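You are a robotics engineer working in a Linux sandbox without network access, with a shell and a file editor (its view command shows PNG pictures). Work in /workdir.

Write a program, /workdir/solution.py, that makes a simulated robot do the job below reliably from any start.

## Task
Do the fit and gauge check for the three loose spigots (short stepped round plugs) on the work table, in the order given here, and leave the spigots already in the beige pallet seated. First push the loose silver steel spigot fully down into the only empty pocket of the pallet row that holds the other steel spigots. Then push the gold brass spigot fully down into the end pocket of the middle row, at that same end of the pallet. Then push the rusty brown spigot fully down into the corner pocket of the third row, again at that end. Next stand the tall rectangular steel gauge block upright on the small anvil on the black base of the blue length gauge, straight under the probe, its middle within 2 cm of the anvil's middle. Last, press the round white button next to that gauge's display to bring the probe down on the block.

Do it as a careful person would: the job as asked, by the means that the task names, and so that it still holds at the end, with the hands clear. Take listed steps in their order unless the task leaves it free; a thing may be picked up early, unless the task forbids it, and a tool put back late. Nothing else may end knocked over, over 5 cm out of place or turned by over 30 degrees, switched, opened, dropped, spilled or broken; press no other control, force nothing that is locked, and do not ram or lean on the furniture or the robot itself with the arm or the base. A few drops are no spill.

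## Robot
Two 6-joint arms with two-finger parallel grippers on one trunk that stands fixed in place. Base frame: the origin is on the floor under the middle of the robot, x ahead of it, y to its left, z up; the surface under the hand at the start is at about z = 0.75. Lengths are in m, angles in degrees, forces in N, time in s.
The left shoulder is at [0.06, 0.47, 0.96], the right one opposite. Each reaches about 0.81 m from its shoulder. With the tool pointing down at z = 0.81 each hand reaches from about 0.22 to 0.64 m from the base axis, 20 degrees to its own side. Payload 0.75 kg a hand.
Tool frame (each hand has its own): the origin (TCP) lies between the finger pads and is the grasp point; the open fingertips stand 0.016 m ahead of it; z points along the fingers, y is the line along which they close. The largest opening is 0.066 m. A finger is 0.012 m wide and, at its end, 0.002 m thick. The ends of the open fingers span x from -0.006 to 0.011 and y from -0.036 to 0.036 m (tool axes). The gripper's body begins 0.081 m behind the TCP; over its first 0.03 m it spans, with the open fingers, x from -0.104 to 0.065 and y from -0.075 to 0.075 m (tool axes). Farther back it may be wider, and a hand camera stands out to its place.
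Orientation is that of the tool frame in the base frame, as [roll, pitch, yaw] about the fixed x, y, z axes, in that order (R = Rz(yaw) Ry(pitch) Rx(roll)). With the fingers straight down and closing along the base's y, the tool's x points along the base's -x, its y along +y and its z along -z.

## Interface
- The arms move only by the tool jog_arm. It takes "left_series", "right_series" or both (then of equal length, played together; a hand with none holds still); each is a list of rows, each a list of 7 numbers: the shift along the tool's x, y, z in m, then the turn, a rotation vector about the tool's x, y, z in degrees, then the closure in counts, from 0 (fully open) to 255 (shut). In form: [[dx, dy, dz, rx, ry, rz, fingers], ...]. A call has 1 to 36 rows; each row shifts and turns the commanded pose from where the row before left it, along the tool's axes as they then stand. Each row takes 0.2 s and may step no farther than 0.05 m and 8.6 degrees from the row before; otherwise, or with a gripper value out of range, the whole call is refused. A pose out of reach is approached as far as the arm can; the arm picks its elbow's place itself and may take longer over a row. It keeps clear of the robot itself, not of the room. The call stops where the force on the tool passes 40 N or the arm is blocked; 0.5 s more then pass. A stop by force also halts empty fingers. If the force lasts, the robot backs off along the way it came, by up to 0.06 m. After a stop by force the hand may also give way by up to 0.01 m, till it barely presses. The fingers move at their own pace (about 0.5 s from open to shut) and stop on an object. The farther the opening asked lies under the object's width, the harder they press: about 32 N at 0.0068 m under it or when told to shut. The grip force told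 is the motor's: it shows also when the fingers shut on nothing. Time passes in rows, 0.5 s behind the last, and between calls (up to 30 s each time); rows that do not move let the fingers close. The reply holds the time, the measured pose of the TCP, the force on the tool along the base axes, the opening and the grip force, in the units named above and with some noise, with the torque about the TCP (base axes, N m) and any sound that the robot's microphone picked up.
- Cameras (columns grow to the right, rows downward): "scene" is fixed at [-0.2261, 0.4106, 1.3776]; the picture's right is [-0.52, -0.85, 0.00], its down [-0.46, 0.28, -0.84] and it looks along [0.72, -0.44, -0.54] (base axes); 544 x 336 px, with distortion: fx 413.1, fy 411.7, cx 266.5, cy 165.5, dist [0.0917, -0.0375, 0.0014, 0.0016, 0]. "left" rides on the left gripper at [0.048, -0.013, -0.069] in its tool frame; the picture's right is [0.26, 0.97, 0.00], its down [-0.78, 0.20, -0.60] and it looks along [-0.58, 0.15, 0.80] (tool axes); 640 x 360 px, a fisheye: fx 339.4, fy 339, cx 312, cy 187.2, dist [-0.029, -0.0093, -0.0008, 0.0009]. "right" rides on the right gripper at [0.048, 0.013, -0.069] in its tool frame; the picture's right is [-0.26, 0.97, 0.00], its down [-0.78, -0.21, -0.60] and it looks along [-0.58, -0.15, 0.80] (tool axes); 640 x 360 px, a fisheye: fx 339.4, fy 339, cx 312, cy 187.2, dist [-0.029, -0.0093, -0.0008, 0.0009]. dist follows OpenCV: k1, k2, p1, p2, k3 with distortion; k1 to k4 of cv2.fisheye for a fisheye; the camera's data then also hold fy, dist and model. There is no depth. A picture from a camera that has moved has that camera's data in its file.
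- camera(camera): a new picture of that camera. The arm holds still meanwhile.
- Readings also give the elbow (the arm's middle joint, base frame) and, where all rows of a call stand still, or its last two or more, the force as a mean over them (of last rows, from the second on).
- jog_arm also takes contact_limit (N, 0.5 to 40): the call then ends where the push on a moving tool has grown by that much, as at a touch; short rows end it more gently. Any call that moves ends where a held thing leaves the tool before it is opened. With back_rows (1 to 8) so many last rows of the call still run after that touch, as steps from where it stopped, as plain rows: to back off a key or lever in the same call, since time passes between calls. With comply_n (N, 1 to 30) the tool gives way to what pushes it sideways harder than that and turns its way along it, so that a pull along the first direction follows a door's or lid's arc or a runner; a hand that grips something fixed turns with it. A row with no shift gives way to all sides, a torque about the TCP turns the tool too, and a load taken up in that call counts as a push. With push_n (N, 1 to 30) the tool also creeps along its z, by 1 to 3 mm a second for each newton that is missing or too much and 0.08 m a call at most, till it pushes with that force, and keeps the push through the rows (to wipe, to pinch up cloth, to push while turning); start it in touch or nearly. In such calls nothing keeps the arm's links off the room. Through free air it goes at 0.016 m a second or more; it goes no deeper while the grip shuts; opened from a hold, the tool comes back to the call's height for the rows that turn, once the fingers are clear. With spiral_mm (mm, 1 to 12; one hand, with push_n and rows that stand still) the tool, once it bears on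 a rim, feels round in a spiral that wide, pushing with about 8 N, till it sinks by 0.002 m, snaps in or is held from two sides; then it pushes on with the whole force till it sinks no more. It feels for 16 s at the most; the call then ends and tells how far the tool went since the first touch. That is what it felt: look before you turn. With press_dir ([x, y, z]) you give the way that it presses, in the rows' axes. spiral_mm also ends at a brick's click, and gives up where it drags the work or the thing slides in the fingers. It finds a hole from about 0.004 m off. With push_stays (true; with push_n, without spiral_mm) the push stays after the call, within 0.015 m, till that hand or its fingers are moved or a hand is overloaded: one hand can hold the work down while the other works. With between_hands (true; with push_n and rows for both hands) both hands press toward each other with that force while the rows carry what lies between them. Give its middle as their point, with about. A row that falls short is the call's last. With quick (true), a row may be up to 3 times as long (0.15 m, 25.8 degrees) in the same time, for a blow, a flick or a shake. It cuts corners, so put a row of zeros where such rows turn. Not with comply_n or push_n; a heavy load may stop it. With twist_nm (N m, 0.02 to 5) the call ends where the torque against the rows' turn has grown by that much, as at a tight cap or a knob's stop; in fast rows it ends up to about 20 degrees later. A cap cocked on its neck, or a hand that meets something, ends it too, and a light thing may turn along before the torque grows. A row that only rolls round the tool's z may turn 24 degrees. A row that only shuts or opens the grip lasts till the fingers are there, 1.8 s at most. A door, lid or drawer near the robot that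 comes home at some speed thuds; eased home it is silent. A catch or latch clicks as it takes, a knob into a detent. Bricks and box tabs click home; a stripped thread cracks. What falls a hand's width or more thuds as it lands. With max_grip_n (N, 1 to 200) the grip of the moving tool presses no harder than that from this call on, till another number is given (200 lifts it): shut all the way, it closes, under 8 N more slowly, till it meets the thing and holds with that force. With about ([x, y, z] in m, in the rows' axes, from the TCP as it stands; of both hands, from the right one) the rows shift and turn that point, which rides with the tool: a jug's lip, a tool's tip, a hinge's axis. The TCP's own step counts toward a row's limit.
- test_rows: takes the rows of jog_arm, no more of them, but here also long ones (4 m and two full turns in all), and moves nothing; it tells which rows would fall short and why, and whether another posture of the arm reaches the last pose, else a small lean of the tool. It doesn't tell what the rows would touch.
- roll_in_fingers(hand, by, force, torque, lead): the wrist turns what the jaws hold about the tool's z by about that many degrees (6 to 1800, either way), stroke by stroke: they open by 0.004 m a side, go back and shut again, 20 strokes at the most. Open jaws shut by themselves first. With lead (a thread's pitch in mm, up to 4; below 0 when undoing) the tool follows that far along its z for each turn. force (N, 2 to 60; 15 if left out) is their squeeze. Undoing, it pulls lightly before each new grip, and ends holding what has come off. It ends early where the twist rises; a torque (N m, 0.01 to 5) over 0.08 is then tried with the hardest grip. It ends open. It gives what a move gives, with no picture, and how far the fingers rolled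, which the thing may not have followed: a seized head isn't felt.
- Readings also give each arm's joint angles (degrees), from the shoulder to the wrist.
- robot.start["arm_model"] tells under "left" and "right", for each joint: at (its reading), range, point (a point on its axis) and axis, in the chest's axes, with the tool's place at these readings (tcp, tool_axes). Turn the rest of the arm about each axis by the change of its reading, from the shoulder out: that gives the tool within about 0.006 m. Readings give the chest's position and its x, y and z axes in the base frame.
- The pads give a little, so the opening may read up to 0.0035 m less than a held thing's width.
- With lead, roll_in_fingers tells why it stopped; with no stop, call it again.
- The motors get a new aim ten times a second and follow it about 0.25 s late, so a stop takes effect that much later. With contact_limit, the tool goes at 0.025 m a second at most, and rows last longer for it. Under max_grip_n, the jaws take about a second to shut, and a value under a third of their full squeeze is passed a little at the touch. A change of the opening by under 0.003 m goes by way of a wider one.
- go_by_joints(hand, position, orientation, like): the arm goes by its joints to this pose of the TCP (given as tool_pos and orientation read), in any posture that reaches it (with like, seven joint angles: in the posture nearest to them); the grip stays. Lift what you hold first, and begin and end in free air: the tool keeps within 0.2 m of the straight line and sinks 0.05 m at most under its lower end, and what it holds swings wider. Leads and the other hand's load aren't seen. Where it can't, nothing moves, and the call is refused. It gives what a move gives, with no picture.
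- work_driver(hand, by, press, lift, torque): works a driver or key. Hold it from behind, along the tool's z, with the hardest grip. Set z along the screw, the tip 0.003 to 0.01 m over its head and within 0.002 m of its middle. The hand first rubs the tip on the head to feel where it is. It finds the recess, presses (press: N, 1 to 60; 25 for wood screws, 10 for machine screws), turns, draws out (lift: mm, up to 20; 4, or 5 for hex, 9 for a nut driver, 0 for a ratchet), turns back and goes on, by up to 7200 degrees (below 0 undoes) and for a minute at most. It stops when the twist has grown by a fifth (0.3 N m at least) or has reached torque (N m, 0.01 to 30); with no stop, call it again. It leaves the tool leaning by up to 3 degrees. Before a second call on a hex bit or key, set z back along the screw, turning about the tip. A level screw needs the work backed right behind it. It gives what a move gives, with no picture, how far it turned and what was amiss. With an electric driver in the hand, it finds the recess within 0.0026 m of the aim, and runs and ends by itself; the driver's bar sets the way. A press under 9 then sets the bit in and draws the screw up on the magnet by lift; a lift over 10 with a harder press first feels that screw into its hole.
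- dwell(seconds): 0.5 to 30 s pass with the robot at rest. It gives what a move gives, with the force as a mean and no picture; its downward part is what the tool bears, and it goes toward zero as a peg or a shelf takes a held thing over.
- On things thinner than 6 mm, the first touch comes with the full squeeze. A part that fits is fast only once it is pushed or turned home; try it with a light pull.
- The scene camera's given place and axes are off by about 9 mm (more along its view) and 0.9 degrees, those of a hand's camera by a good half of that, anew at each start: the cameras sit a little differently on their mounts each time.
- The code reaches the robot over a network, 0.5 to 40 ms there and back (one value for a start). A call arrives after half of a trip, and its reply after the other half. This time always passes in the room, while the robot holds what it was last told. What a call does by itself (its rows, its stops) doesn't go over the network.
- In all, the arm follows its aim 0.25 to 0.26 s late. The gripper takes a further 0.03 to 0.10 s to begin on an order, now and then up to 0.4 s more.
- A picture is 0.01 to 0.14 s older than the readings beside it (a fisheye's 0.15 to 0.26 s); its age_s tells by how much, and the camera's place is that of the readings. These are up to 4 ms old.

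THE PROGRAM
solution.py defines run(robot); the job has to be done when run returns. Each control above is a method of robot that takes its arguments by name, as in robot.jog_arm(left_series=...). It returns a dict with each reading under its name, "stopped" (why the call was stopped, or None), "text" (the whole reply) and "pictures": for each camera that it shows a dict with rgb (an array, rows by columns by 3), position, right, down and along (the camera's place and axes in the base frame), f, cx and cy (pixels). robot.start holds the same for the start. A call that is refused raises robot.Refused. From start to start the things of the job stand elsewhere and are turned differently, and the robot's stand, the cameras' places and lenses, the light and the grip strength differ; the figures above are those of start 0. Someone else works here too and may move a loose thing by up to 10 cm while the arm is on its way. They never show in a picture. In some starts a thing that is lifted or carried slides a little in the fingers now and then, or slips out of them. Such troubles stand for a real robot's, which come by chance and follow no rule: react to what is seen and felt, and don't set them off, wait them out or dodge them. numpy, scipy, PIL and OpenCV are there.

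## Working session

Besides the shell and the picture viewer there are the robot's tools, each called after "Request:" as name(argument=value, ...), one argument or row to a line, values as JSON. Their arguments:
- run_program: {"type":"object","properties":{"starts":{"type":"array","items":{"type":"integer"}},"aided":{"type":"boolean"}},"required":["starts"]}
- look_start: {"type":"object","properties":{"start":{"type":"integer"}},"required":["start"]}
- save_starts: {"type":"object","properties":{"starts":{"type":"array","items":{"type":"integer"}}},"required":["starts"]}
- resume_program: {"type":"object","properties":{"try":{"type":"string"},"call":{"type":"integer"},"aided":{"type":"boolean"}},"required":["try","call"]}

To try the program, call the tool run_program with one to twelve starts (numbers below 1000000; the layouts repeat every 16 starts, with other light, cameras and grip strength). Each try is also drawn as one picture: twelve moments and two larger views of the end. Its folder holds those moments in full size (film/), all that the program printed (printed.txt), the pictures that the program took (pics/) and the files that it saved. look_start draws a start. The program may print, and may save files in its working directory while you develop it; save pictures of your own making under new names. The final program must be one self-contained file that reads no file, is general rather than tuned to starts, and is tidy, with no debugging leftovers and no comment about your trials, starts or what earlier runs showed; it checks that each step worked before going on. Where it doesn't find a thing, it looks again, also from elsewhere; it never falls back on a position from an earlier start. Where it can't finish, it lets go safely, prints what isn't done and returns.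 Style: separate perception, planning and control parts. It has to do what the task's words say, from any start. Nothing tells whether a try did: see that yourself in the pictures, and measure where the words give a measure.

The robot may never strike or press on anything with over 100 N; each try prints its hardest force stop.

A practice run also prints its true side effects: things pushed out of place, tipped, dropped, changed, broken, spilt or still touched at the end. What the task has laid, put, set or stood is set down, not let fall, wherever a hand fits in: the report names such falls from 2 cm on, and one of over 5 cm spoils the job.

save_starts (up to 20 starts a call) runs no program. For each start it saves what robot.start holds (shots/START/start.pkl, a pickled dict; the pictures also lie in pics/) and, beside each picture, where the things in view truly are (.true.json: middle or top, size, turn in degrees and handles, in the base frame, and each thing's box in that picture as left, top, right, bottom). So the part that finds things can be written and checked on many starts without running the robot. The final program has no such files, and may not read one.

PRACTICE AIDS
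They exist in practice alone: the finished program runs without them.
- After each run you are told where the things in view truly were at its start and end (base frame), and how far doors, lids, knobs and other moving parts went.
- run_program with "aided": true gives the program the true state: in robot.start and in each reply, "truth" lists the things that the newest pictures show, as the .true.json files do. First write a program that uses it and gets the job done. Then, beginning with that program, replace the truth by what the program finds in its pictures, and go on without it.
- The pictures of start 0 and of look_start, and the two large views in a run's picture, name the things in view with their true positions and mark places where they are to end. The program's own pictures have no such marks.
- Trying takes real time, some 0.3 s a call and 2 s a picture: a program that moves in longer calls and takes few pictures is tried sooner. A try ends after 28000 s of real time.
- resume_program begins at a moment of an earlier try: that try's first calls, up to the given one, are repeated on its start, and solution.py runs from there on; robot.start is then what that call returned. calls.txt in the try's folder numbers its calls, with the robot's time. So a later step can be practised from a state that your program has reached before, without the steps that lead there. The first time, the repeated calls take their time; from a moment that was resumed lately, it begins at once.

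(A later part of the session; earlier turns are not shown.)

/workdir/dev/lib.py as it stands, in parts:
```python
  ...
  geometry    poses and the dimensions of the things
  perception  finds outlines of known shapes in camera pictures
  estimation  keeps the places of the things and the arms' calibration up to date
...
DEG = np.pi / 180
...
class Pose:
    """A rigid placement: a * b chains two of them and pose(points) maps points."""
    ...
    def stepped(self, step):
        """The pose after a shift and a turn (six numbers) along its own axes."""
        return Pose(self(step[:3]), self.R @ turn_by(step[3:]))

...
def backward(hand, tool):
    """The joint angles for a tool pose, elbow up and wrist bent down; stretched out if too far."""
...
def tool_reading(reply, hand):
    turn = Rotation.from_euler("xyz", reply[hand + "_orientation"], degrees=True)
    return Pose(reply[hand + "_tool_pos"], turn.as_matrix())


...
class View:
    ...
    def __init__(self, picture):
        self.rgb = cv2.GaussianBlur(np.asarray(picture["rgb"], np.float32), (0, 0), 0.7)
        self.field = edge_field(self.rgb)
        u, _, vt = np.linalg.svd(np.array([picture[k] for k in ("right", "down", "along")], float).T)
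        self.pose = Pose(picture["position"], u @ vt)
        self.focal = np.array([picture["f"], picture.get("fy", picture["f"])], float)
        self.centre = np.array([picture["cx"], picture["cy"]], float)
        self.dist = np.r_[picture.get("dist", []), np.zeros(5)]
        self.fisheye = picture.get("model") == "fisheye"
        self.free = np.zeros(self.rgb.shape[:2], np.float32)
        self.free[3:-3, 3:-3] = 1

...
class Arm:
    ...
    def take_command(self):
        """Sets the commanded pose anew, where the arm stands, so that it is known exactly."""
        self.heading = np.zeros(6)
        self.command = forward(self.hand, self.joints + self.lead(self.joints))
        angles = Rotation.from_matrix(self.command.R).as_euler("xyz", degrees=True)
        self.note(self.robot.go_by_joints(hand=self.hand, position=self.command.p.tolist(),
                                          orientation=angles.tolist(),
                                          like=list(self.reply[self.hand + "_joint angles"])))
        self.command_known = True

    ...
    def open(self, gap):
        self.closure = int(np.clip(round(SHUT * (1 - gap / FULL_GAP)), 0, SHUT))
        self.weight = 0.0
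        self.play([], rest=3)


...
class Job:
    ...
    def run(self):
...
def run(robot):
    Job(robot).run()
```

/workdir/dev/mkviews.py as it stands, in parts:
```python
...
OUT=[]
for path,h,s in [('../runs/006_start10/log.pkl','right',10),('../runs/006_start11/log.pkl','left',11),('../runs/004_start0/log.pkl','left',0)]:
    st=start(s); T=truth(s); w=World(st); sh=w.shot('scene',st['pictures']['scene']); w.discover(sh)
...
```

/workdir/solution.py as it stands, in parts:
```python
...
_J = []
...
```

Request:
run_program(
  starts=[0],
  aided=true,
)

```text
start 0: the program ran to its end; ended at 207 s after 133 calls; force stops 0; side effects: gauge block is still touched; picture: runs/008_start0/film.png
truly, at the start (base frame, m): steel spigot middle [0.478, 0.162, 0.765], turned 145.0 degrees; fifth front pallet pocket top [0.327, 0.284, 0.767], turned -91.0 degrees; brass spigot middle [0.343, 0.148, 0.765], turned -75.0 degrees; fifth middle pallet pocket top [0.395, 0.283, 0.767], turned -91.0 degrees; rusty spigot middle [0.406, 0.104, 0.765], turned -72.0 degrees; fifth back pallet pocket top [0.489, 0.281, 0.767], turned -91.0 degrees; gauge block middle [0.329, 0.036, 0.775], turned -71.0 degrees; gauge anvil top [0.7, 0.165, 0.785], turned -90.0 degrees; white measure button middle [0.606, 0.13, 0.776], slid to -0.0 (shut 0.0, open 0.004); steel spigot middle [0.326, 0.356, 0.783], turned -89.0 degrees; steel spigot middle [0.331, 0.428, 0.783], turned -91.0 degrees; parts pallet middle [0.43, 0.426, 0.765], turned -91.0 degrees; steel spigot middle [0.333, 0.499, 0.783], turned -91.0 degrees; red stop button middle [0.615, -0.05, 0.814], slid to -0.0 (shut 0.0, open 0.004); green wheel button middle [0.615, 0.005, 0.814], slid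 to -0.0 (shut 0.0, open 0.004); gauge probe middle [0.7, 0.165, 0.975], slid to 0.0 (shut 0.0, open 0.11)
truly, at the end (base frame, m): steel spigot middle [0.328, 0.285, 0.783], turned 146.0 degrees; fifth front pallet pocket top [0.327, 0.284, 0.767], turned -91.0 degrees; brass spigot middle [0.394, 0.283, 0.783], turned -68.0 degrees; fifth middle pallet pocket top [0.395, 0.283, 0.767], turned -91.0 degrees; rusty spigot middle [0.488, 0.282, 0.783], turned -62.0 degrees; fifth back pallet pocket top [0.489, 0.281, 0.767], turned -91.0 degrees; gauge block middle [0.33, 0.034, 0.808], turned -71.0 degrees; white measure button middle [0.606, 0.13, 0.776], slid to -0.0 (shut 0.0, open 0.004); third table drawer middle [0.42, 0.026, 0.63], slid to 0.0 (shut 0.0, open 0.34); vice jaw middle [0.289, -0.54, 0.82], slid to 0.0 (shut 0.0, open 0.08); vice screw bar middle [0.215, -0.54, 0.796], turned to 0.0 degrees (shut 0.0, open 200.0); blue cycle button middle [0.615, -0.105, 0.814], slid to -0.0 (shut 0.0, open 0.004); steel spigot middle [0.326, 0.356, 0.783], turned -89.0 degrees; hatch switch middle [0.615, -0.175, 0.822], turned to 0.0 degrees (shut 0.0, open 90.0); yellow reset button middle [0.674, -0.105, 0.814], slid to -0.0 (shut 0.0, open 0.004); chuck switch middle [0.615, -0.255, 0.822], turned to 0.0 degrees (shut 0.0, open 90.0)
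truly, parts that move: white measure button slides from 0 (shut) to 4 (open) mm: -0 at the start, -0 to -0 on the way, -0 at the end; red stop button slides from 0 (shut) to 4 (open) mm: -0 at the start, -0 to -0 on the way, -0 at the end; green wheel button slides from 0 (shut) to 4 (open) mm: -0 at the start, -0 to -0 on the way, -0 at the end; gauge probe slides from 0 (shut) to 110 (open) mm: 0 at the start, 0 to 0 on the way, 0 at the end; vice jaw slides from 0 (shut) to 80 (open) mm: 0 at the start, 0 to 0 on the way, 0 at the end; vice screw bar turns from 0 (shut) to 200 (open) degrees: 0 at the start, 0 to 0 on the way, 0 at the end; second table drawer slides from 0 (shut) to 340 (open) mm: 0 at the start, 0 to 0 on the way, 0 at the end; blue cycle button slides from 0 (shut) to 4 (open) mm: -0 at the start, -0 to -0 on the way, -0 at the end
  0.6 -0. ] F [10.0, -4.4, 0.6]
    [116] drive l n=7 head [ 0 -1  1  0  0  0] err [ 0.07 -0.07 -0.12  0.03 -0.32 -0.11] mm [ 2.1 -0.2  1.2] F [15.5, -7.8, -5.8]
  [117 left]
placed 0.781593234307475 1.0 [-0.0009  0.0013  0.0031]
    [119] drive l n=21 head [-1  1 -1 -1  1 -1] err [-0.09  0.04 -0.97 -0.38 -0.05  0.01] mm [ 1.7 -4.   3.9] F [-21.8, 20.6, 2.8]
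  [120 left]
inspect 0.7645546674275667 1.0 [ 0.0002  0.0003 -0.0006 -0.0024 -0.0008  0.0112]
    [121] drive l n=5 head [0 1 1 0 0 0] err [-0.   -0.2  -0.4  -0.14 -0.04  0.11] mm [ 1.6 -2.   3.3] F [4.6, -4.0, 3.8]
    [122] drive l n=1 head [-1 -1 -1  0  0  0] err [-0.01  0.14  0.2  -0.06 -0.12  0.01] mm [-0.8  0.4 -1.9] F [-2.8, 4.0, -6.8]
    [123] drive l n=1 head [-1  1  1  0  0  0] err [ 0.12  0.18 -0.31 -0.02  0.23  0.27] mm [ 1.   0.4 -0. ] F [5.7, -4.8, 4.2]
  [124 left]
inspect 0.7923524977527603 1.0 [ 0.0002 -0.0003 -0.0003 -0.004   0.0018 -0.0006]
    [125] drive l n=4 head [ 1  1 -1  0  0  0] err [ 0.05 -0.01 -0.26 -0.09  0.1   0.11] mm [ 1.  -0.6  1.4] F [-18.7, 19.3, 6.9]
    [126] drive l n=1 head [ 1 -1 -1  0  0  0] err [-0.09 -0.01  0.43 -0.07 -0.02 -0.03] mm [-2.1  0.6 -1.3] F [2.0, -1.8, -6.6]
    [127] drive l n=1 head [-1  0  1  0  0  0] err [-0.1   0.04  0.16 -0.06  0.04 -0.04] mm [-1.5 -0.  -0.7] F [1.7, -2.6, -1.3]
  [128 left]
inspect 0.7073703285169367 0.9534883720930233 [-0.0001 -0.0001  0.0002 -0.004  -0.0003 -0.0049]
    [129] drive l n=1 head [-1  1  1  0  0  0] err [-0.09 -0.11 -0.22 -0.06  0.11  0.05] mm [-0.  -1.3  2. ] F [7.1, -5.5, 3.5]
    [130] drive l n=1 head [-1 -1 -1  0  0  0] err [-0.05 -0.04 -0.16  0.    0.11  0.11] mm [ 0.1 -0.6  1.1] F [-3.8, 3.5, -8.0]
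gap 0.0348 32.1
    [132] drive l n=4 head [ 0 -1  1  0  0  0] err [ 0.04  0.07  0.55  0.01 -0.24  0.19] mm [-1.1  1.5 -3. ] F [19.6, -19.4, -12.9]
  [133 left]
held fit 0.8034328729537012 0.7674418604651163
there is no free way for the gauge block
Traceback (most recent call last):
  File "solution.py", line 1481, in run
    _run(rec)
    ~~~~^^^^^
  File "solution.py", line 1438, in run
    Job(robot).run()
    ~~~~~~~~~~~~~~^^
  File "solution.py", line 1430, in run
    self.bring(BLOCK, anvil)
    ~~~~~~~~~~^^^^^^^^^^^^^^
  File "solution.py", line 1395, in bring
    self.place(goal, grasp)
    ~~~~~~~~~~^^^^^^^^^^^^^
  File "solution.py", line 1355, in place
    raise Setback(f"there is no free way for the {name}")
<run_path>.Setback: there is no free way for the gauge block

calls 133 cpu 23 wall 344
```

```bash
cd /workdir; head -150 runs/008_start0/printed.txt | cut -c1-200
```

```text
    [2] drive l n=16 head [ 1 -1  1  0 -1  1] err [ 0.1   0.26  0.19 -0.1  -0.15  0.09] mm [ 0.6  0.  -1.9] F [10.8, -0.9, 9.8]
    [5] drive r n=38 head [-1 -1  1  0 -1 -1] err [ 0.78 -0.34  0.19 -0.31  0.34  0.94] mm [-2.5  1.7  0.2] F [10.2, 1.1, 8.3]
  [6 scene]
    [8] drive l n=11 head [-1  1  1  0 -1 -1] err [ 0.17 -0.1  -0.15 -0.22  0.43  0.39] mm [-0.7  0.4  1.2] F [2.5, 0.0, 7.4]
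  [9 left]
    [10] drive l n=12 head [ 1  0  1 -1 -1 -1] err [-0.06 -0.12  0.13  0.05 -0.34 -0.21] mm [ 0.5 -0.1  0.2] F [8.3, -1.4, 3.8]
  [11 left]
    [12] drive l n=21 head [-1  1 -1  1  1  1] err [-0.1  -0.    0.13 -0.34 -0.48  0.01] mm [ 0.4 -1.9 -0.6] F [-14.1, 5.2, -4.3]
  [13 left]
    [14] drive l n=11 head [-1 -1  1  0 -1 -1] err [-0.44  0.12 -0.23  0.33  0.29 -0.69] mm [-0.2 -1.5  0.4] F [15.3, -5.0, -0.5]
  [15 left]
    [16] drive l n=24 head [-1  1 -1  1  1  0] err [ 0.18 -0.16  0.12  0.33 -0.06 -0.1 ] mm [1.5 2.5 1.1] F [-23.3, 16.4, -3.0]
  [17 left]
fingers 0.9803627863874183
  [18 scene]
scene parts {'brass spigot': array([0.3412, 0.1451, 0.75  ]), 'steel spigot': array([0.4763, 0.159 , 0.75  ]), 'gauge block': array([0.3274, 0.0326, 0.75  ]), 'rusty spigot': array([0.4026, 0.101 , 0.
    [19] drive l n=9 head [-1 -1  1  0 -1  0] err [ 0.29 -0.27  0.06 -0.18 -0.07  0.25] mm [1.3 1.3 2. ] F [16.7, -13.0, -3.0]
  [20 left]
    [21] drive l n=10 head [-1 -1  1  0 -1  0] err [-0.24  0.01  0.14  0.13 -0.33 -0.02] mm [-0.8 -1.  -0.7] F [11.4, -12.8, -2.2]
  [22 left]
{(0, 1): (0.38, 1), (0, 3): (0.79, 1), (0, 4): (0.36, 1), (1, 0): (0.16, 1), (1, 1): (0.33, 2), (1, 2): (0.27, 2), (1, 3): (0.19, 2), (1, 4): (0.12, 2), (2, 0): (0.18, 2), (2, 1): (0.16, 2), (2, 2): (
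    [24] drive l n=15 head [ 1  1 -1  0  1  1] err [-0.14  0.44 -0.69 -0.15  0.63 -0.43] mm [-0.6 -1.7 -0.7] F [-18.5, 13.6, 0.7]
  [25 left]
inspect 0.7313015366721377 1.0 [ 0.0006 -0.      0.0009  0.0002 -0.     -0.    ]
    [26] drive l n=6 head [-1  1  1  0  0  0] err [ 0.18 -0.33 -0.02 -0.11 -0.1   0.6 ] mm [1.9 0.2 3.1] F [2.2, -2.0, 4.3]
    [27] drive l n=1 head [ 1 -1 -1  0  0  0] err [ 0.07 -0.17  0.57 -0.04 -0.1   0.15] mm [-1.7  2.  -1.2] F [-4.7, 3.8, -7.8]
    [28] drive l n=1 head [ 1 -1  1  0  0  0] err [-0.16 -0.   -0.28 -0.11  0.22  0.45] mm [-0.4 -1.9  1.3] F [19.2, -14.7, -5.3]
    [29] drive l n=1 head [-1 -1 -1  0  0  0] err [-0.19  0.07 -0.22  0.1   0.17 -0.03] mm [-0.4 -1.4  0.4] F [1.4, 0.3, -8.2]
  [30 left]
inspect 0.7232090388334775 1.0 [-0.0005  0.      0.0014 -0.0003  0.0014  0.    ]
    [31] drive l n=3 head [-1  1 -1  0  0  0] err [ 0.21  0.34 -0.41 -0.03  0.22  0.52] mm [ 1.6  1.1 -1.2] F [-16.1, 13.5, 4.7]
    [32] drive l n=1 head [ 1  1 -1  0  0  0] err [ 0.2  -0.11  0.25 -0.13  0.06  0.27] mm [-0.2  2.  -0.2] F [-17.6, 11.9, 3.4]
    [33] drive l n=1 head [ 1 -1  1  0  0  0] err [-0.08 -0.09  0.27 -0.11 -0.14  0.31] mm [-1.3 -0.4 -0.5] F [13.0, -10.6, -8.0]
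  [34 left]
inspect 0.7665968459114467 1.0 [ 0.0001  0.      0.0017  0.0003  0.0007 -0.    ]
    [35] drive l n=1 head [-1 -1  1  0  0  0] err [-0.05 -0.04  0.08 -0.06 -0.26  0.46] mm [ 0.  -0.8 -0.1] F [19.8, -14.4, -5.9]
gap 0.0293 32.4
    [37] drive l n=4 head [ 0 -1  1  0  0  0] err [-0.02 -0.15  0.44  0.01 -0.12  0.16] mm [-1.5  0.9 -0.7] F [18.2, -14.2, -8.4]
  [38 left]
held fit 0.7275951418437124 0.64
    [39] drive l n=17 head [ 1  1 -1 -1  1  1] err [-0.15  0.27  0.33  0.21 -0.42  0.03] mm [-1.5  0.6 -2.7] F [-11.9, 7.5, 0.2]
  [40 left]
held fit 0.695824891601943 0.6266666666666667
line up ['pallet'] [0.0019 0.0002 0.0106] 0.48133083962511536
    [41] drive l n=2 head [-1  1  1  0  0  0] err [ 0.01 -0.13 -0.29 -0.32 -0.17  0.11] mm [ 2.1 -2.3  1.7] F [2.7, -2.1, 5.6]
    [42] drive l n=1 head [-1 -1 -1  0  0  0] err [-0.16  0.64 -0.    0.12 -0.   -0.01] mm [-1.7  0.4 -3.7] F [-1.5, 0.9, -12.1]
    [43] drive l n=1 head [-1  1  0  0  0  0] err [ 0.05  0.09  0.07  0.01 -0.03  0.25] mm [-0.3  0.7 -0.8] F [-1.1, 3.0, 3.6]
    [44] drive l n=1 head [1 1 1 0 0 0] err [ 0.01 -0.08 -0.05 -0.14 -0.02  0.25] mm [ 0.4 -0.6  0.6] F [2.8, -2.3, 5.2]
  [45 left]
held fit 0.7117870137982507 0.64
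line up ['pallet'] [-0.0003  0.0013 -0.0015] 1.1467143921191736
    [46] drive l n=2 head [-1 -1  1  0  0  0] err [ 0.16 -0.22  0.15 -0.28 -0.18  0.46] mm [0.2 0.2 0.8] F [13.4, -8.3, -9.1]
    [47] drive l n=1 head [ 1 -1  1  0  0  0] err [-0.05  0.14 -0.06 -0.22 -0.03  0.59] mm [-0.3 -0.7 -0.6] F [9.8, -6.2, -10.0]
    [48] drive l n=1 head [-1  1 -1  0  0  0] err [-0.1  -0.02  0.18 -0.01  0.11 -0.05] mm [-1.7  0.5 -0.6] F [-9.4, 8.6, 0.0]
    [49] drive l n=1 head [-1 -1  1  0  0  0] err [-0.02  0.13 -0.12 -0.18 -0.02  0.33] mm [ 0.2 -0.8 -0.3] F [12.8, -7.7, -7.3]
  [50 left]
held fit 0.7112560948968318 0.64
line up ['pallet'] [ 0.0003  0.0014 -0.0004] 2.410225140854847
    [51] drive l n=1 head [-1 -1 -1  0  0  0] err [ 0.31 -0.04 -0.01 -0.47  0.06  1.  ] mm [0.4 0.7 0.2] F [1.4, 0.8, -9.4]
    [52] drive l n=1 head [ 1 -1  1  0  0  0] err [ 0.16 -0.05  0.04 -0.24 -0.05  0.74] mm [0.2 0.4 0.1] F [10.3, -7.4, -8.2]
  [53 left]
held fit 0.7012214990265854 0.64
line up ['pallet'] [0.0001 0.0001 0.    ] 2.770754430775232
    [54] drive l n=3 head [ 0  1 -1  0  0  0] err [-0.08  0.41 -0.15 -0.11 -0.06  0.12] mm [-0.3 -0.7 -1.8] F [-10.9, 8.3, 7.2]
down [0.0003 0.0006 0.0018] [-10.9, 8.3, 7.2]
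    [55] drive l n=1 head [-1  1 -1  0  0  0] err [-0.14  0.38 -0.04  0.01 -0.06  0.07] mm [-0.9 -0.3 -2. ] F [-10.6, 8.2, 18.0]
pushed [0.001  0.0003 0.001 ] [-10.6, 8.2, 18.0]
  [56 left]
held fit 0.645022478538204 0.64
pushed seen [0.0008 0.0008 0.0017] 0.7495808699334682
    [57] drive l n=1 head [0 0 0 0 0 0] err [ 0.15 -0.06  0.15 -0.13 -0.26  0.3 ] mm [ 0.2  0.5 -0.2] F [-0.6, -1.7, -3.9]
    [59] drive l n=7 head [ 0 -1  1  0  0  0] err [-0.18 -0.21  0.09 -0.3  -0.05  0.08] mm [-1.  -1.3  0.8] F [11.8, -8.7, -6.0]
  [60 left]
placed 0.6066788137234995 1.0 [0.0011 0.001  0.0017]
    [62] drive l n=13 head [-1  1 -1 -1  1  1] err [-0.13 -0.21 -0.14 -0.05  0.1   0.13] mm [-0.2 -1.5  2.2] F [-11.2, 13.6, 0.2]
  [63 left]
inspect 0.8137348647450671 1.0 [-0.0001 -0.0006  0.0005  0.001  -0.0006 -0.    ]
    [64] drive l n=6 head [-1  1  1  0  0  0] err [-0.19  0.16 -0.36  0.05  0.06  0.15] mm [ 0.2 -2.2  0.3] F [2.5, -3.0, 5.4]
    [65] drive l n=1 head [-1  1 -1  0  0  0] err [-0.01 -0.11 -0.24  0.   -0.04  0.16] mm [ 1.3 -1.6  1.8] F [-8.7, 10.7, 4.7]
    [66] drive l n=1 head [ 0 -1 -1  0  0  0] err [ 0.03  0.08  0.07 -0.16 -0.02  0.14] mm [-0.6  0.4 -0.9] F [-0.9, 1.7, -9.4]
  [67 left]
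inspect 0.867452500631694 1.0 [-0.0005  0.0004  0.0017  0.0008  0.002  -0.    ]
    [68] drive l n=3 head [-1  1 -1  0  0  0] err [-0.03  0.15 -0.08 -0.1  -0.05  0.17] mm [-0.2 -0.5 -0.9] F [-9.9, 11.1, 5.3]
  [69 left]
inspect 0.8485000557891943 1.0 [-0.     -0.      0.0016 -0.0001  0.0018  0.    ]
    [70] drive l n=1 head [-1  1 -1  0  0  0] err [-0.03  0.11  0.04 -0.04 -0.03  0.08] mm [-0.6  0.2 -1. ] F [-6.4, 8.6, 5.4]
gap 0.029 31.8
    [72] drive l n=4 head [ 0 -1  1  0  0  0] err [-0.02  0.02  0.22 -0.2  -0.14  0.51] mm [-1.2  0.4 -1.1] F [12.9, -13.2, -9.5]
  [73 left]
held fit 0.7709982764148643 0.6447368421052632
    [74] drive l n=12 head [ 0  1 -1  0  1  0] err [ 0.29 -0.26  0.36 -0.29  0.04  0.53] mm [-1.2  2.1  0.3] F [-12.1, 6.0, 0.7]
  [75 left]
held fit 0.7673485256243034 0.6533333333333333
line up ['pallet'] [ 0.0014 -0.001   0.0057] 0.19573404350420961
    [76] drive l n=2 head [ 0 -1  1  0  0  0] err [ 0.17  0.06 -0.09 -0.17 -0.06  0.15] mm [ 0.9  0.3 -0. ] F [14.6, -9.2, -8.0]
    [77] drive l n=1 head [ 1  1 -1  0  0  0] err [-0.22  0.14 -0.18  0.01  0.09  0.07] mm [-0.2 -1.6 -0.2] F [-11.2, 5.5, -0.4]
    [78] drive l n=1 head [-1  1 -1  0  0  0] err [-0.06 -0.04  0.27  0.03 -0.15  0.03] mm [-1.3  0.3 -0.8] F [-13.1, 8.1, -0.5]
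    [79] drive l n=1 head [-1  1  1  0  0  0] err [-0.02 -0.09  0.11  0.07 -0.15 -0.03] mm [-0.   0.   0.2] F [3.3, -1.3, 2.4]
  [80 left]
held fit 0.7991237195564921 0.6447368421052632
line up ['pallet'] [0.001  0.0006 0.0002] 2.1578811825323805
    [81] drive l n=1 head [-1 -1  1  0  0  0] err [ 0.12 -0.05  0.08 -0.09 -0.21  0.21] mm [0.5 0.4 0.1] F [13.8, -7.0, -6.9]
    [82] drive l n=1 head [ 1  1 -1  0  0  0] err [ 0.1   0.02 -0.03  0.   -0.03  0.  ] mm [ 0.5  0.4 -0. ] F [-10.8, 5.4, -0.5]
  [83 left]
held fit 0.7996325115375902 0.6578947368421053
line up ['pallet'] [ 0.      0.     -0.0002] 1.9000084880987032
    [84] drive l n=3 head [ 0  1 -1  0  0  0] err [ 0.15  0.53 -0.43 -0.11  0.03  0.2 ] mm [ 1.6 -0.1 -2. ] F [-12.5, 9.2, 4.4]
down [-0.0016  0.0001  0.0019] [-12.5, 9.2, 4.4]
    [85] drive l n=1 head [ 1  1 -1  0  0  0] err [ 0.07  0.32 -0.01  0.08 -0.4  -0.01] mm [ 0.8  0.2 -2.1] F [-12.4, 5.8, 19.0]
pushed [-0.0009 -0.0003  0.0011] [-12.4, 5.8, 19.0]
  [86 left]
held fit 0.818879745982488 0.6578947368421053
pushed seen [-0.0012  0.0003  0.0018] 1.2741371281189873
    [87] drive l n=1 head [0 0 0 0 0 0] err [ 0.16 -0.08  0.12 -0.08 -0.19  0.19] mm [0.4 0.8 0.1] F [4.1, -3.7, 0.5]
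    [89] drive l n=7 head [ 0 -1  1  0  0  0] err [ 0.06 -0.1   0.15 -0.04 -0.33 -0.07] mm [0.4 0.1 0.1] F [12.1, -7.9, -6.8]
  [90 left]
placed 0.7895273035283468 1.0 [-0.0002 -0.0001  0.0008]
    [92] drive l n=17 head [-1  1 -1  0  1 -1] err [ 0.   -0.23 -0.16  0.01 -0.26  0.61] mm [ 1.5 -1.6  2.8] F [-12.4, 15.5, 0.1]
  [93 left]
inspect 0.7770541240336083 1.0 [-0.0014  0.      0.0035 -0.0011  0.0008 -0.    ]
    [94] drive l n=6 head [-1  1  1  0  0  0] err [ 0.04  0.16 -0.29 -0.23 -0.12 -0.08] mm [ 0.9 -1.5 -0.1] F [4.1, -3.4, 5.8]
    [95] drive l n=1 head [-1  1 -1  0  0  0] err [ 0.07 -0.25  0.21 -0.23 -0.15  0.24] mm [-0.1  0.   1.2] F [-12.6, 16.5, 2.4]
  [96 left]
inspect 0.7829201826850406 1.0 [ 0.0007 -0.0002  0.0024  0.0009  0.0003 -0.    ]
    [97] drive l n=3 head [ 0  1 -1  0  0  0] err [ 0.09  0.33 -0.49 -0.12  0.1   0.08] mm [ 1.4 -0.9 -0.8] F [-13.5, 13.9, 4.5]
    [98] drive l n=1 head [ 1  1 -1  0  0  0] err [-0.04 -0.19  0.4  -0.01 -0.03 -0.08] mm [-1.5  1.1 -0.2] F [-10.4, 9.8, 4.6]
    [99] drive l n=1 head [-1 -1  1  0  0  0] err [-0.04  0.01 -0.15 -0.11  0.04  0.06] mm [ 0.  -1.   0.5] F [15.3, -15.8, -6.2]
  [100 left]
inspect 0.773288864329129 1.0 [ 0.0001  0.0004  0.0022 -0.0018  0.0002  0.    ]
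gap 0.029 32.6
    [102] drive l n=4 head [ 0 -1  1  0  0  0] err [ 0.03 -0.23  0.64 -0.1  -0.17  0.07] mm [-1.8  1.9 -1. ] F [13.4, -15.6, -9.3]
  [103 left]
held fit 0.7079999291351149 0.6533333333333333
    [104] drive l n=17 head [-1  1 -1  1  1 -1] err [-0.01  0.56 -0.64 -0.15  0.62 -0.03] mm [ 0.2 -0.6 -1.8] F [-18.4, 7.6, -0.6]
  [105 left]
held fit 0.6212149830248275 0.64
line up ['pallet', 'gauge'] [0.0001 0.0014 0.0074] 1.4374933669895202
    [106] drive l n=2 head [ 1 -1  1  0  0  0] err [ 0.05  0.24 -0.23  0.05 -0.38 -0.04] mm [ 2.2 -0.4 -0.9] F [18.1, -9.3, -7.4]
    [107] drive l n=1 head [ 1  1 -1  0  0  0] err [-0.08 -0.34  0.64  0.07 -0.13 -0.19] mm [-2.7  0.7 -0.1] F [-17.8, 8.2, -0.4]
    [108] drive l n=1 head [-1 -1  1  0  0  0] err [ 0.1  -0.22  0.18 -0.15 -0.39  0.22] mm [0.9 0.  1. ] F [19.2, -7.6, -8.6]
    [109] drive l n=1 head [ 1 -1 -1  0  0  0] err [ 0.05  0.06  0.36 -0.09 -0.49  0.04] mm [-0.6  0.4 -2.1] F [-4.7, 2.0, -11.0]
  [110 left]
held fit 0.660263914392545 0.64
line up ['pallet', 'gauge'] [0.0008 0.0002 0.0019] 1.054880514894458
    [111] drive l n=3 head [ 0  1 -1  0  0  0] err [-0.03  0.31 -0.24 -0.01 -0.19  0.02] mm [ 1.1 -0.8 -1.5] F [-18.8, 8.7, 3.7]
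down [-0.0012  0.0008  0.0015] [-18.8, 8.7, 3.7]
    [112] drive l n=1 head [-1  1 -1  0  0  0] err [ 0.02  0.38 -0.44 -0.16 -0.03  0.14] mm [ 1.6 -1.  -1.3] F [-9.6, 4.5, 17.3]
pushed [-0.0016  0.0011  0.0002] [-9.6, 4.5, 17.3]
  [113 left]
held fit 0.8199366677210024 0.6
```

View /workdir/runs/008_start0/film.png

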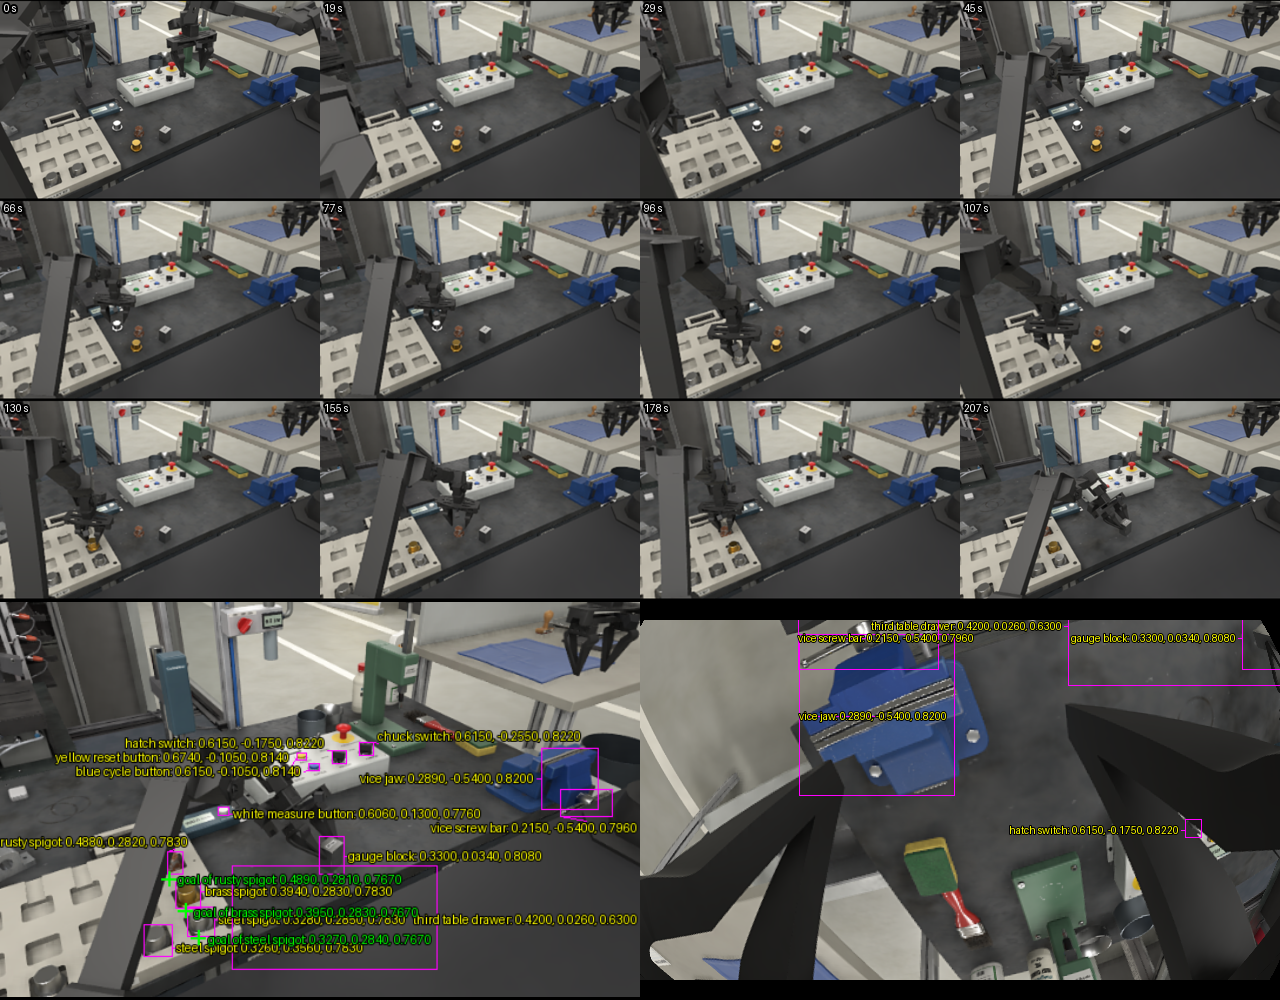

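```bash
cd /workdir/dev; cat > rp.py <<'EOF'
"""Replay of a logged try with the solution.py of that try (or another file)."""
import pickle, glob, sys, types, cv2, numpy as np, io, contextlib
class End(BaseException): pass
def folder(k): return sorted(glob.glob(f'/workdir/runs/{k}*'))[0]
class Replay:
    replay=1
    class Refused(Exception): pass
    def __init__(s,k,upto=None):
        s.dir=folder(k); s.start,s.log=pickle.load(open(s.dir+'/log.pkl','rb')); s.n=0; s.upto=upto or len(s.log)
    def reply(s,i):
        k,kw,r=s.log[i]; r=dict(r)
        if r.get('pictures'): r['pictures']={c:dict(p,rgb=cv2.imread(f'{s.dir}/pics/{i+1:03d}_{c}.png')[:,:,::-1].copy()) for c,p in r['pictures'].items()}
        return r
    def __getattr__(s,k):
        def call(**kw):
            if s.n>=s.upto: raise End()
            assert s.log[s.n][0]==k,(s.n,k,s.log[s.n][0]); s.n+=1
            return s.reply(s.n-1)
        return call
def load(k,src=None):
    m=types.ModuleType('sol'); sys.modules['sol']=m; exec(compile(open(src or folder(k)+'/solution.py').read(),'sol','exec'),m.__dict__); return m
def replay(k,upto=None,src=None,m=None,quiet=True):
    m=m or load(k,src); r=Replay(k,upto)
    with contextlib.redirect_stdout(io.StringIO() if quiet else sys.stdout):
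        try: m.run(r)
        except End: pass
    return m,m._J[0],r
def commands(k):
    """(hand, commanded joints, previous measured, measured, kwargs) for each jog call"""
    import lib as L
    start,log=pickle.load(open(folder(k)+'/log.pkl','rb')); cmd={}; out=[]; last={h:L.backward(h,L.tool_reading(start,h)) for h in L.HANDS}
    for i,(name,kw,r) in enumerate(log):
        if name=='go_by_joints': h=kw['hand']; cmd[h]=L.Pose(kw['position'],L.Rotation.from_euler('xyz',kw['orientation'],degrees=True).as_matrix())
        elif name=='jog_arm':
            h=[a for a in kw if a.endswith('series')][0].split('_')[0]
            if h not in cmd: continue
            path=[L.backward(h,cmd[h])]
            for row in kw[h+'_series']: cmd[h]=cmd[h].stepped(np.r_[row[:3],np.array(row[3:6])*L.DEG]); path.append(L.backward(h,cmd[h]))
            out.append(dict(i=i+1,hand=h,path=np.array(path),before=last[h],after=L.backward(h,L.tool_reading(r,h)),r=r))
        else: continue
        last[h]=L.backward(h,L.tool_reading(r,h))
    return out
EOF
cat > a1.py <<'EOF'
from rp import *
from lib import *
np.set_printoptions(precision=2,suppress=True,linewidth=200)
for c in commands('008'):
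    if c['hand']!='left': continue
    print(c['i'],'cmd move',(c['path'][-1]-c['path'][0])/DEG,'move',(c['after']-c['before'])/DEG,'lead',(c['path'][-1]-c['after'])/DEG)
EOF
python a1.py | head -75
```

```text
Traceback (most recent call last):
  File "/workdir/dev/a1.py", line 4, in <module>
    for c in commands('008'):
             ~~~~~~~~^^^^^^^
  File "/workdir/dev/rp.py", line 31, in commands
    start,log=pickle.load(open(folder(k)+'/log.pkl','rb')); cmd={}; out=[]; last={h:L.backward(h,L.tool_reading(start,h)) for h in L.HANDS}
                          ~~~~^^^^^^^^^^^^^^^^^^^^^^^^^^^
FileNotFoundError: [Errno 2] No such file or directory: '/workdir/runs/008_start0/log.pkl'
```

```bash
cd /workdir; ls -la runs/008_start0 | head -20; ls runs/008_start0/pics | wc -l; ls -la runs/006_start10; tail -5 runs/008_start0/printed.txt; grep -n replay solution.py
```

```text
total 1492
drwxr-xr-x  4 agent agent    4096 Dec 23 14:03 .
drwxr-xr-x 10 agent agent    4096 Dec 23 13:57 ..
-rw-r--r--  1 agent agent    2468 Jan  1  1970 calls.txt
drwxr-xr-x  2 agent agent    4096 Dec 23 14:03 film
-rw-r--r--  1 agent agent 1418027 Jan  1  1970 film.png
drwxr-xr-x  2 agent agent    4096 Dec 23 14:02 pics
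-rw-r--r--  1 agent agent   14443 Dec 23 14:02 printed.txt
-rw-r--r--  1 agent agent   69197 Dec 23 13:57 solution.py
86
total 26072
drwxr-xr-x  4 agent agent     4096 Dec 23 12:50 .
drwxr-xr-x 10 agent agent     4096 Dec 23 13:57 ..
-rw-r--r--  1 agent agent     1182 Jan  1  1970 calls.txt
drwxr-xr-x  2 agent agent     4096 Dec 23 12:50 film
-rw-r--r--  1 agent agent  1417990 Jan  1  1970 film.png
-rw-r--r--  1 agent agent 25239982 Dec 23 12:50 log.pkl
drwxr-xr-x  2 agent agent     4096 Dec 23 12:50 pics
-rw-r--r--  1 agent agent      467 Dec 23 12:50 printed.txt
-rw-r--r--  1 agent agent     5653 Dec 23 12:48 solution.py
  File "solution.py", line 1355, in place
    raise Setback(f"there is no free way for the {name}")
<run_path>.Setback: there is no free way for the gauge block

calls 133 cpu 23 wall 344
1486:        if not getattr(robot, 'replay', 0):
```

```bash
cd /workdir; sed -i "s/if not getattr(robot, 'replay', 0):/if type(robot).__name__ != 'Replay':/" dev/debug.py; cd dev; python -c "
import cv2,numpy as np
ims=[cv2.imread(f'../runs/008_start0/pics/{i:03d}_left.png') for i in (9,11,13,15,17,45,120,133)]
cv2.imwrite('../v/m.png',np.vstack([np.hstack(ims[i:i+2]) for i in (0,2,4,6)]))"
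```

```text
[ WARN:0@0.012] global loadsave.cpp:275 findDecoder imread_('../runs/008_start0/pics/009_left.png'): can't open/read file: check file path/integrity
[ WARN:0@0.012] global loadsave.cpp:275 findDecoder imread_('../runs/008_start0/pics/011_left.png'): can't open/read file: check file path/integrity
[ WARN:0@0.012] global loadsave.cpp:275 findDecoder imread_('../runs/008_start0/pics/013_left.png'): can't open/read file: check file path/integrity
[ WARN:0@0.021] global loadsave.cpp:275 findDecoder imread_('../runs/008_start0/pics/017_left.png'): can't open/read file: check file path/integrity
[ WARN:0@0.021] global loadsave.cpp:275 findDecoder imread_('../runs/008_start0/pics/045_left.png'): can't open/read file: check file path/integrity
[ WARN:0@0.021] global loadsave.cpp:275 findDecoder imread_('../runs/008_start0/pics/120_left.png'): can't open/read file: check file path/integrity
Traceback (most recent call last):
  File "<string>", line 4, in <module>
    cv2.imwrite('../v/m.png',np.vstack([np.hstack(ims[i:i+2]) for i in (0,2,4,6)]))
                                        ~~~~~~~~~^^^^^^^^^^^^
ValueError: all the input arrays must have same number of dimensions, but the array at index 0 has 1 dimension(s) and the array at index 1 has 3 dimension(s)
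```

View /workdir/v/m.png

```text
The path /workdir/v/m.png does not exist. Please provide a valid path.
```

```bash
cd /workdir; ls runs/008_start0/pics | tr '\n' ' '
```

```text
000_left.json 000_left.png 000_right.json 000_right.png 000_scene.json 000_scene.png 009_scene.json 009_scene.png 012_left.json 012_left.png 015_left.json 015_left.png 018_left.json 018_left.png 020_left.json 020_left.png 023_left.json 023_left.png 024_scene.json 024_scene.png 027_left.json 027_left.png 029_left.json 029_left.png 033_left.json 033_left.png 039_left.json 039_left.png 044_left.json 044_left.png 049_left.json 049_left.png 052_left.json 052_left.png 058_left.json 058_left.png 064_left.json 064_left.png 067_left.json 067_left.png 071_left.json 071_left.png 076_left.json 076_left.png 079_left.json 079_left.png 084_left.json 084_left.png 086_left.json 086_left.png 091_left.json 091_left.png 093_left.json 093_left.png 099_left.json 099_left.png 102_left.json 102_left.png 106_left.json 106_left.png 110_left.json 110_left.png 114_left.json 114_left.png 118_left.json 118_left.png 122_left.json 122_left.png 125_left.json 125_left.png 128_left.json 128_left.png 133_left.json 133_left.png 137_left.json 137_left.png 141_left.json 141_left.png 145_left.json 145_left.png 149_left.json 149_left.png 153_left.json 153_left.png 159_left.json 159_left.png 
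```

```bash
cd /workdir/dev; head -12 ../runs/008_start0/calls.txt; python - <<'EOF'
s=open('rp.py').read()
s=s.replace("s.upto=upto or len(s.log)","s.upto=upto or len(s.log)\n        s.files=dict(zip([i for i,l in enumerate(s.log) if l[0]=='camera'],sorted([f for f in glob.glob(s.dir+'/pics/*.png') if not f.split('/')[-1].startswith('000')],key=lambda f:int(f.split('/')[-1].split('_')[0]))))")
s=s.replace("cv2.imread(f'{s.dir}/pics/{i+1:03d}_{c}.png')","cv2.imread(s.files[i])")
open('rp.py','w').write(s)
EOF
python -c "
import cv2,numpy as np
ims=[cv2.imread(f'../runs/008_start0/pics/{i:03d}_left.png') for i in (12,15,18,20,23,58,145,159)]
cv2.imwrite('../v/m.png',np.vstack([np.hstack(ims[i:i+2]) for i in (0,2,4,6)]))"
```

```text
1 6.1 s go_by_joints
2 10.5 s jog_arm
3 11.2 s go_by_joints
4 19.0 s jog_arm
5 20.5 s jog_arm
6 20.5 s camera
7 21.8 s jog_arm
8 25.2 s jog_arm
9 25.2 s camera
10 29.2 s jog_arm
11 29.2 s camera
12 34.8 s jog_arm
```

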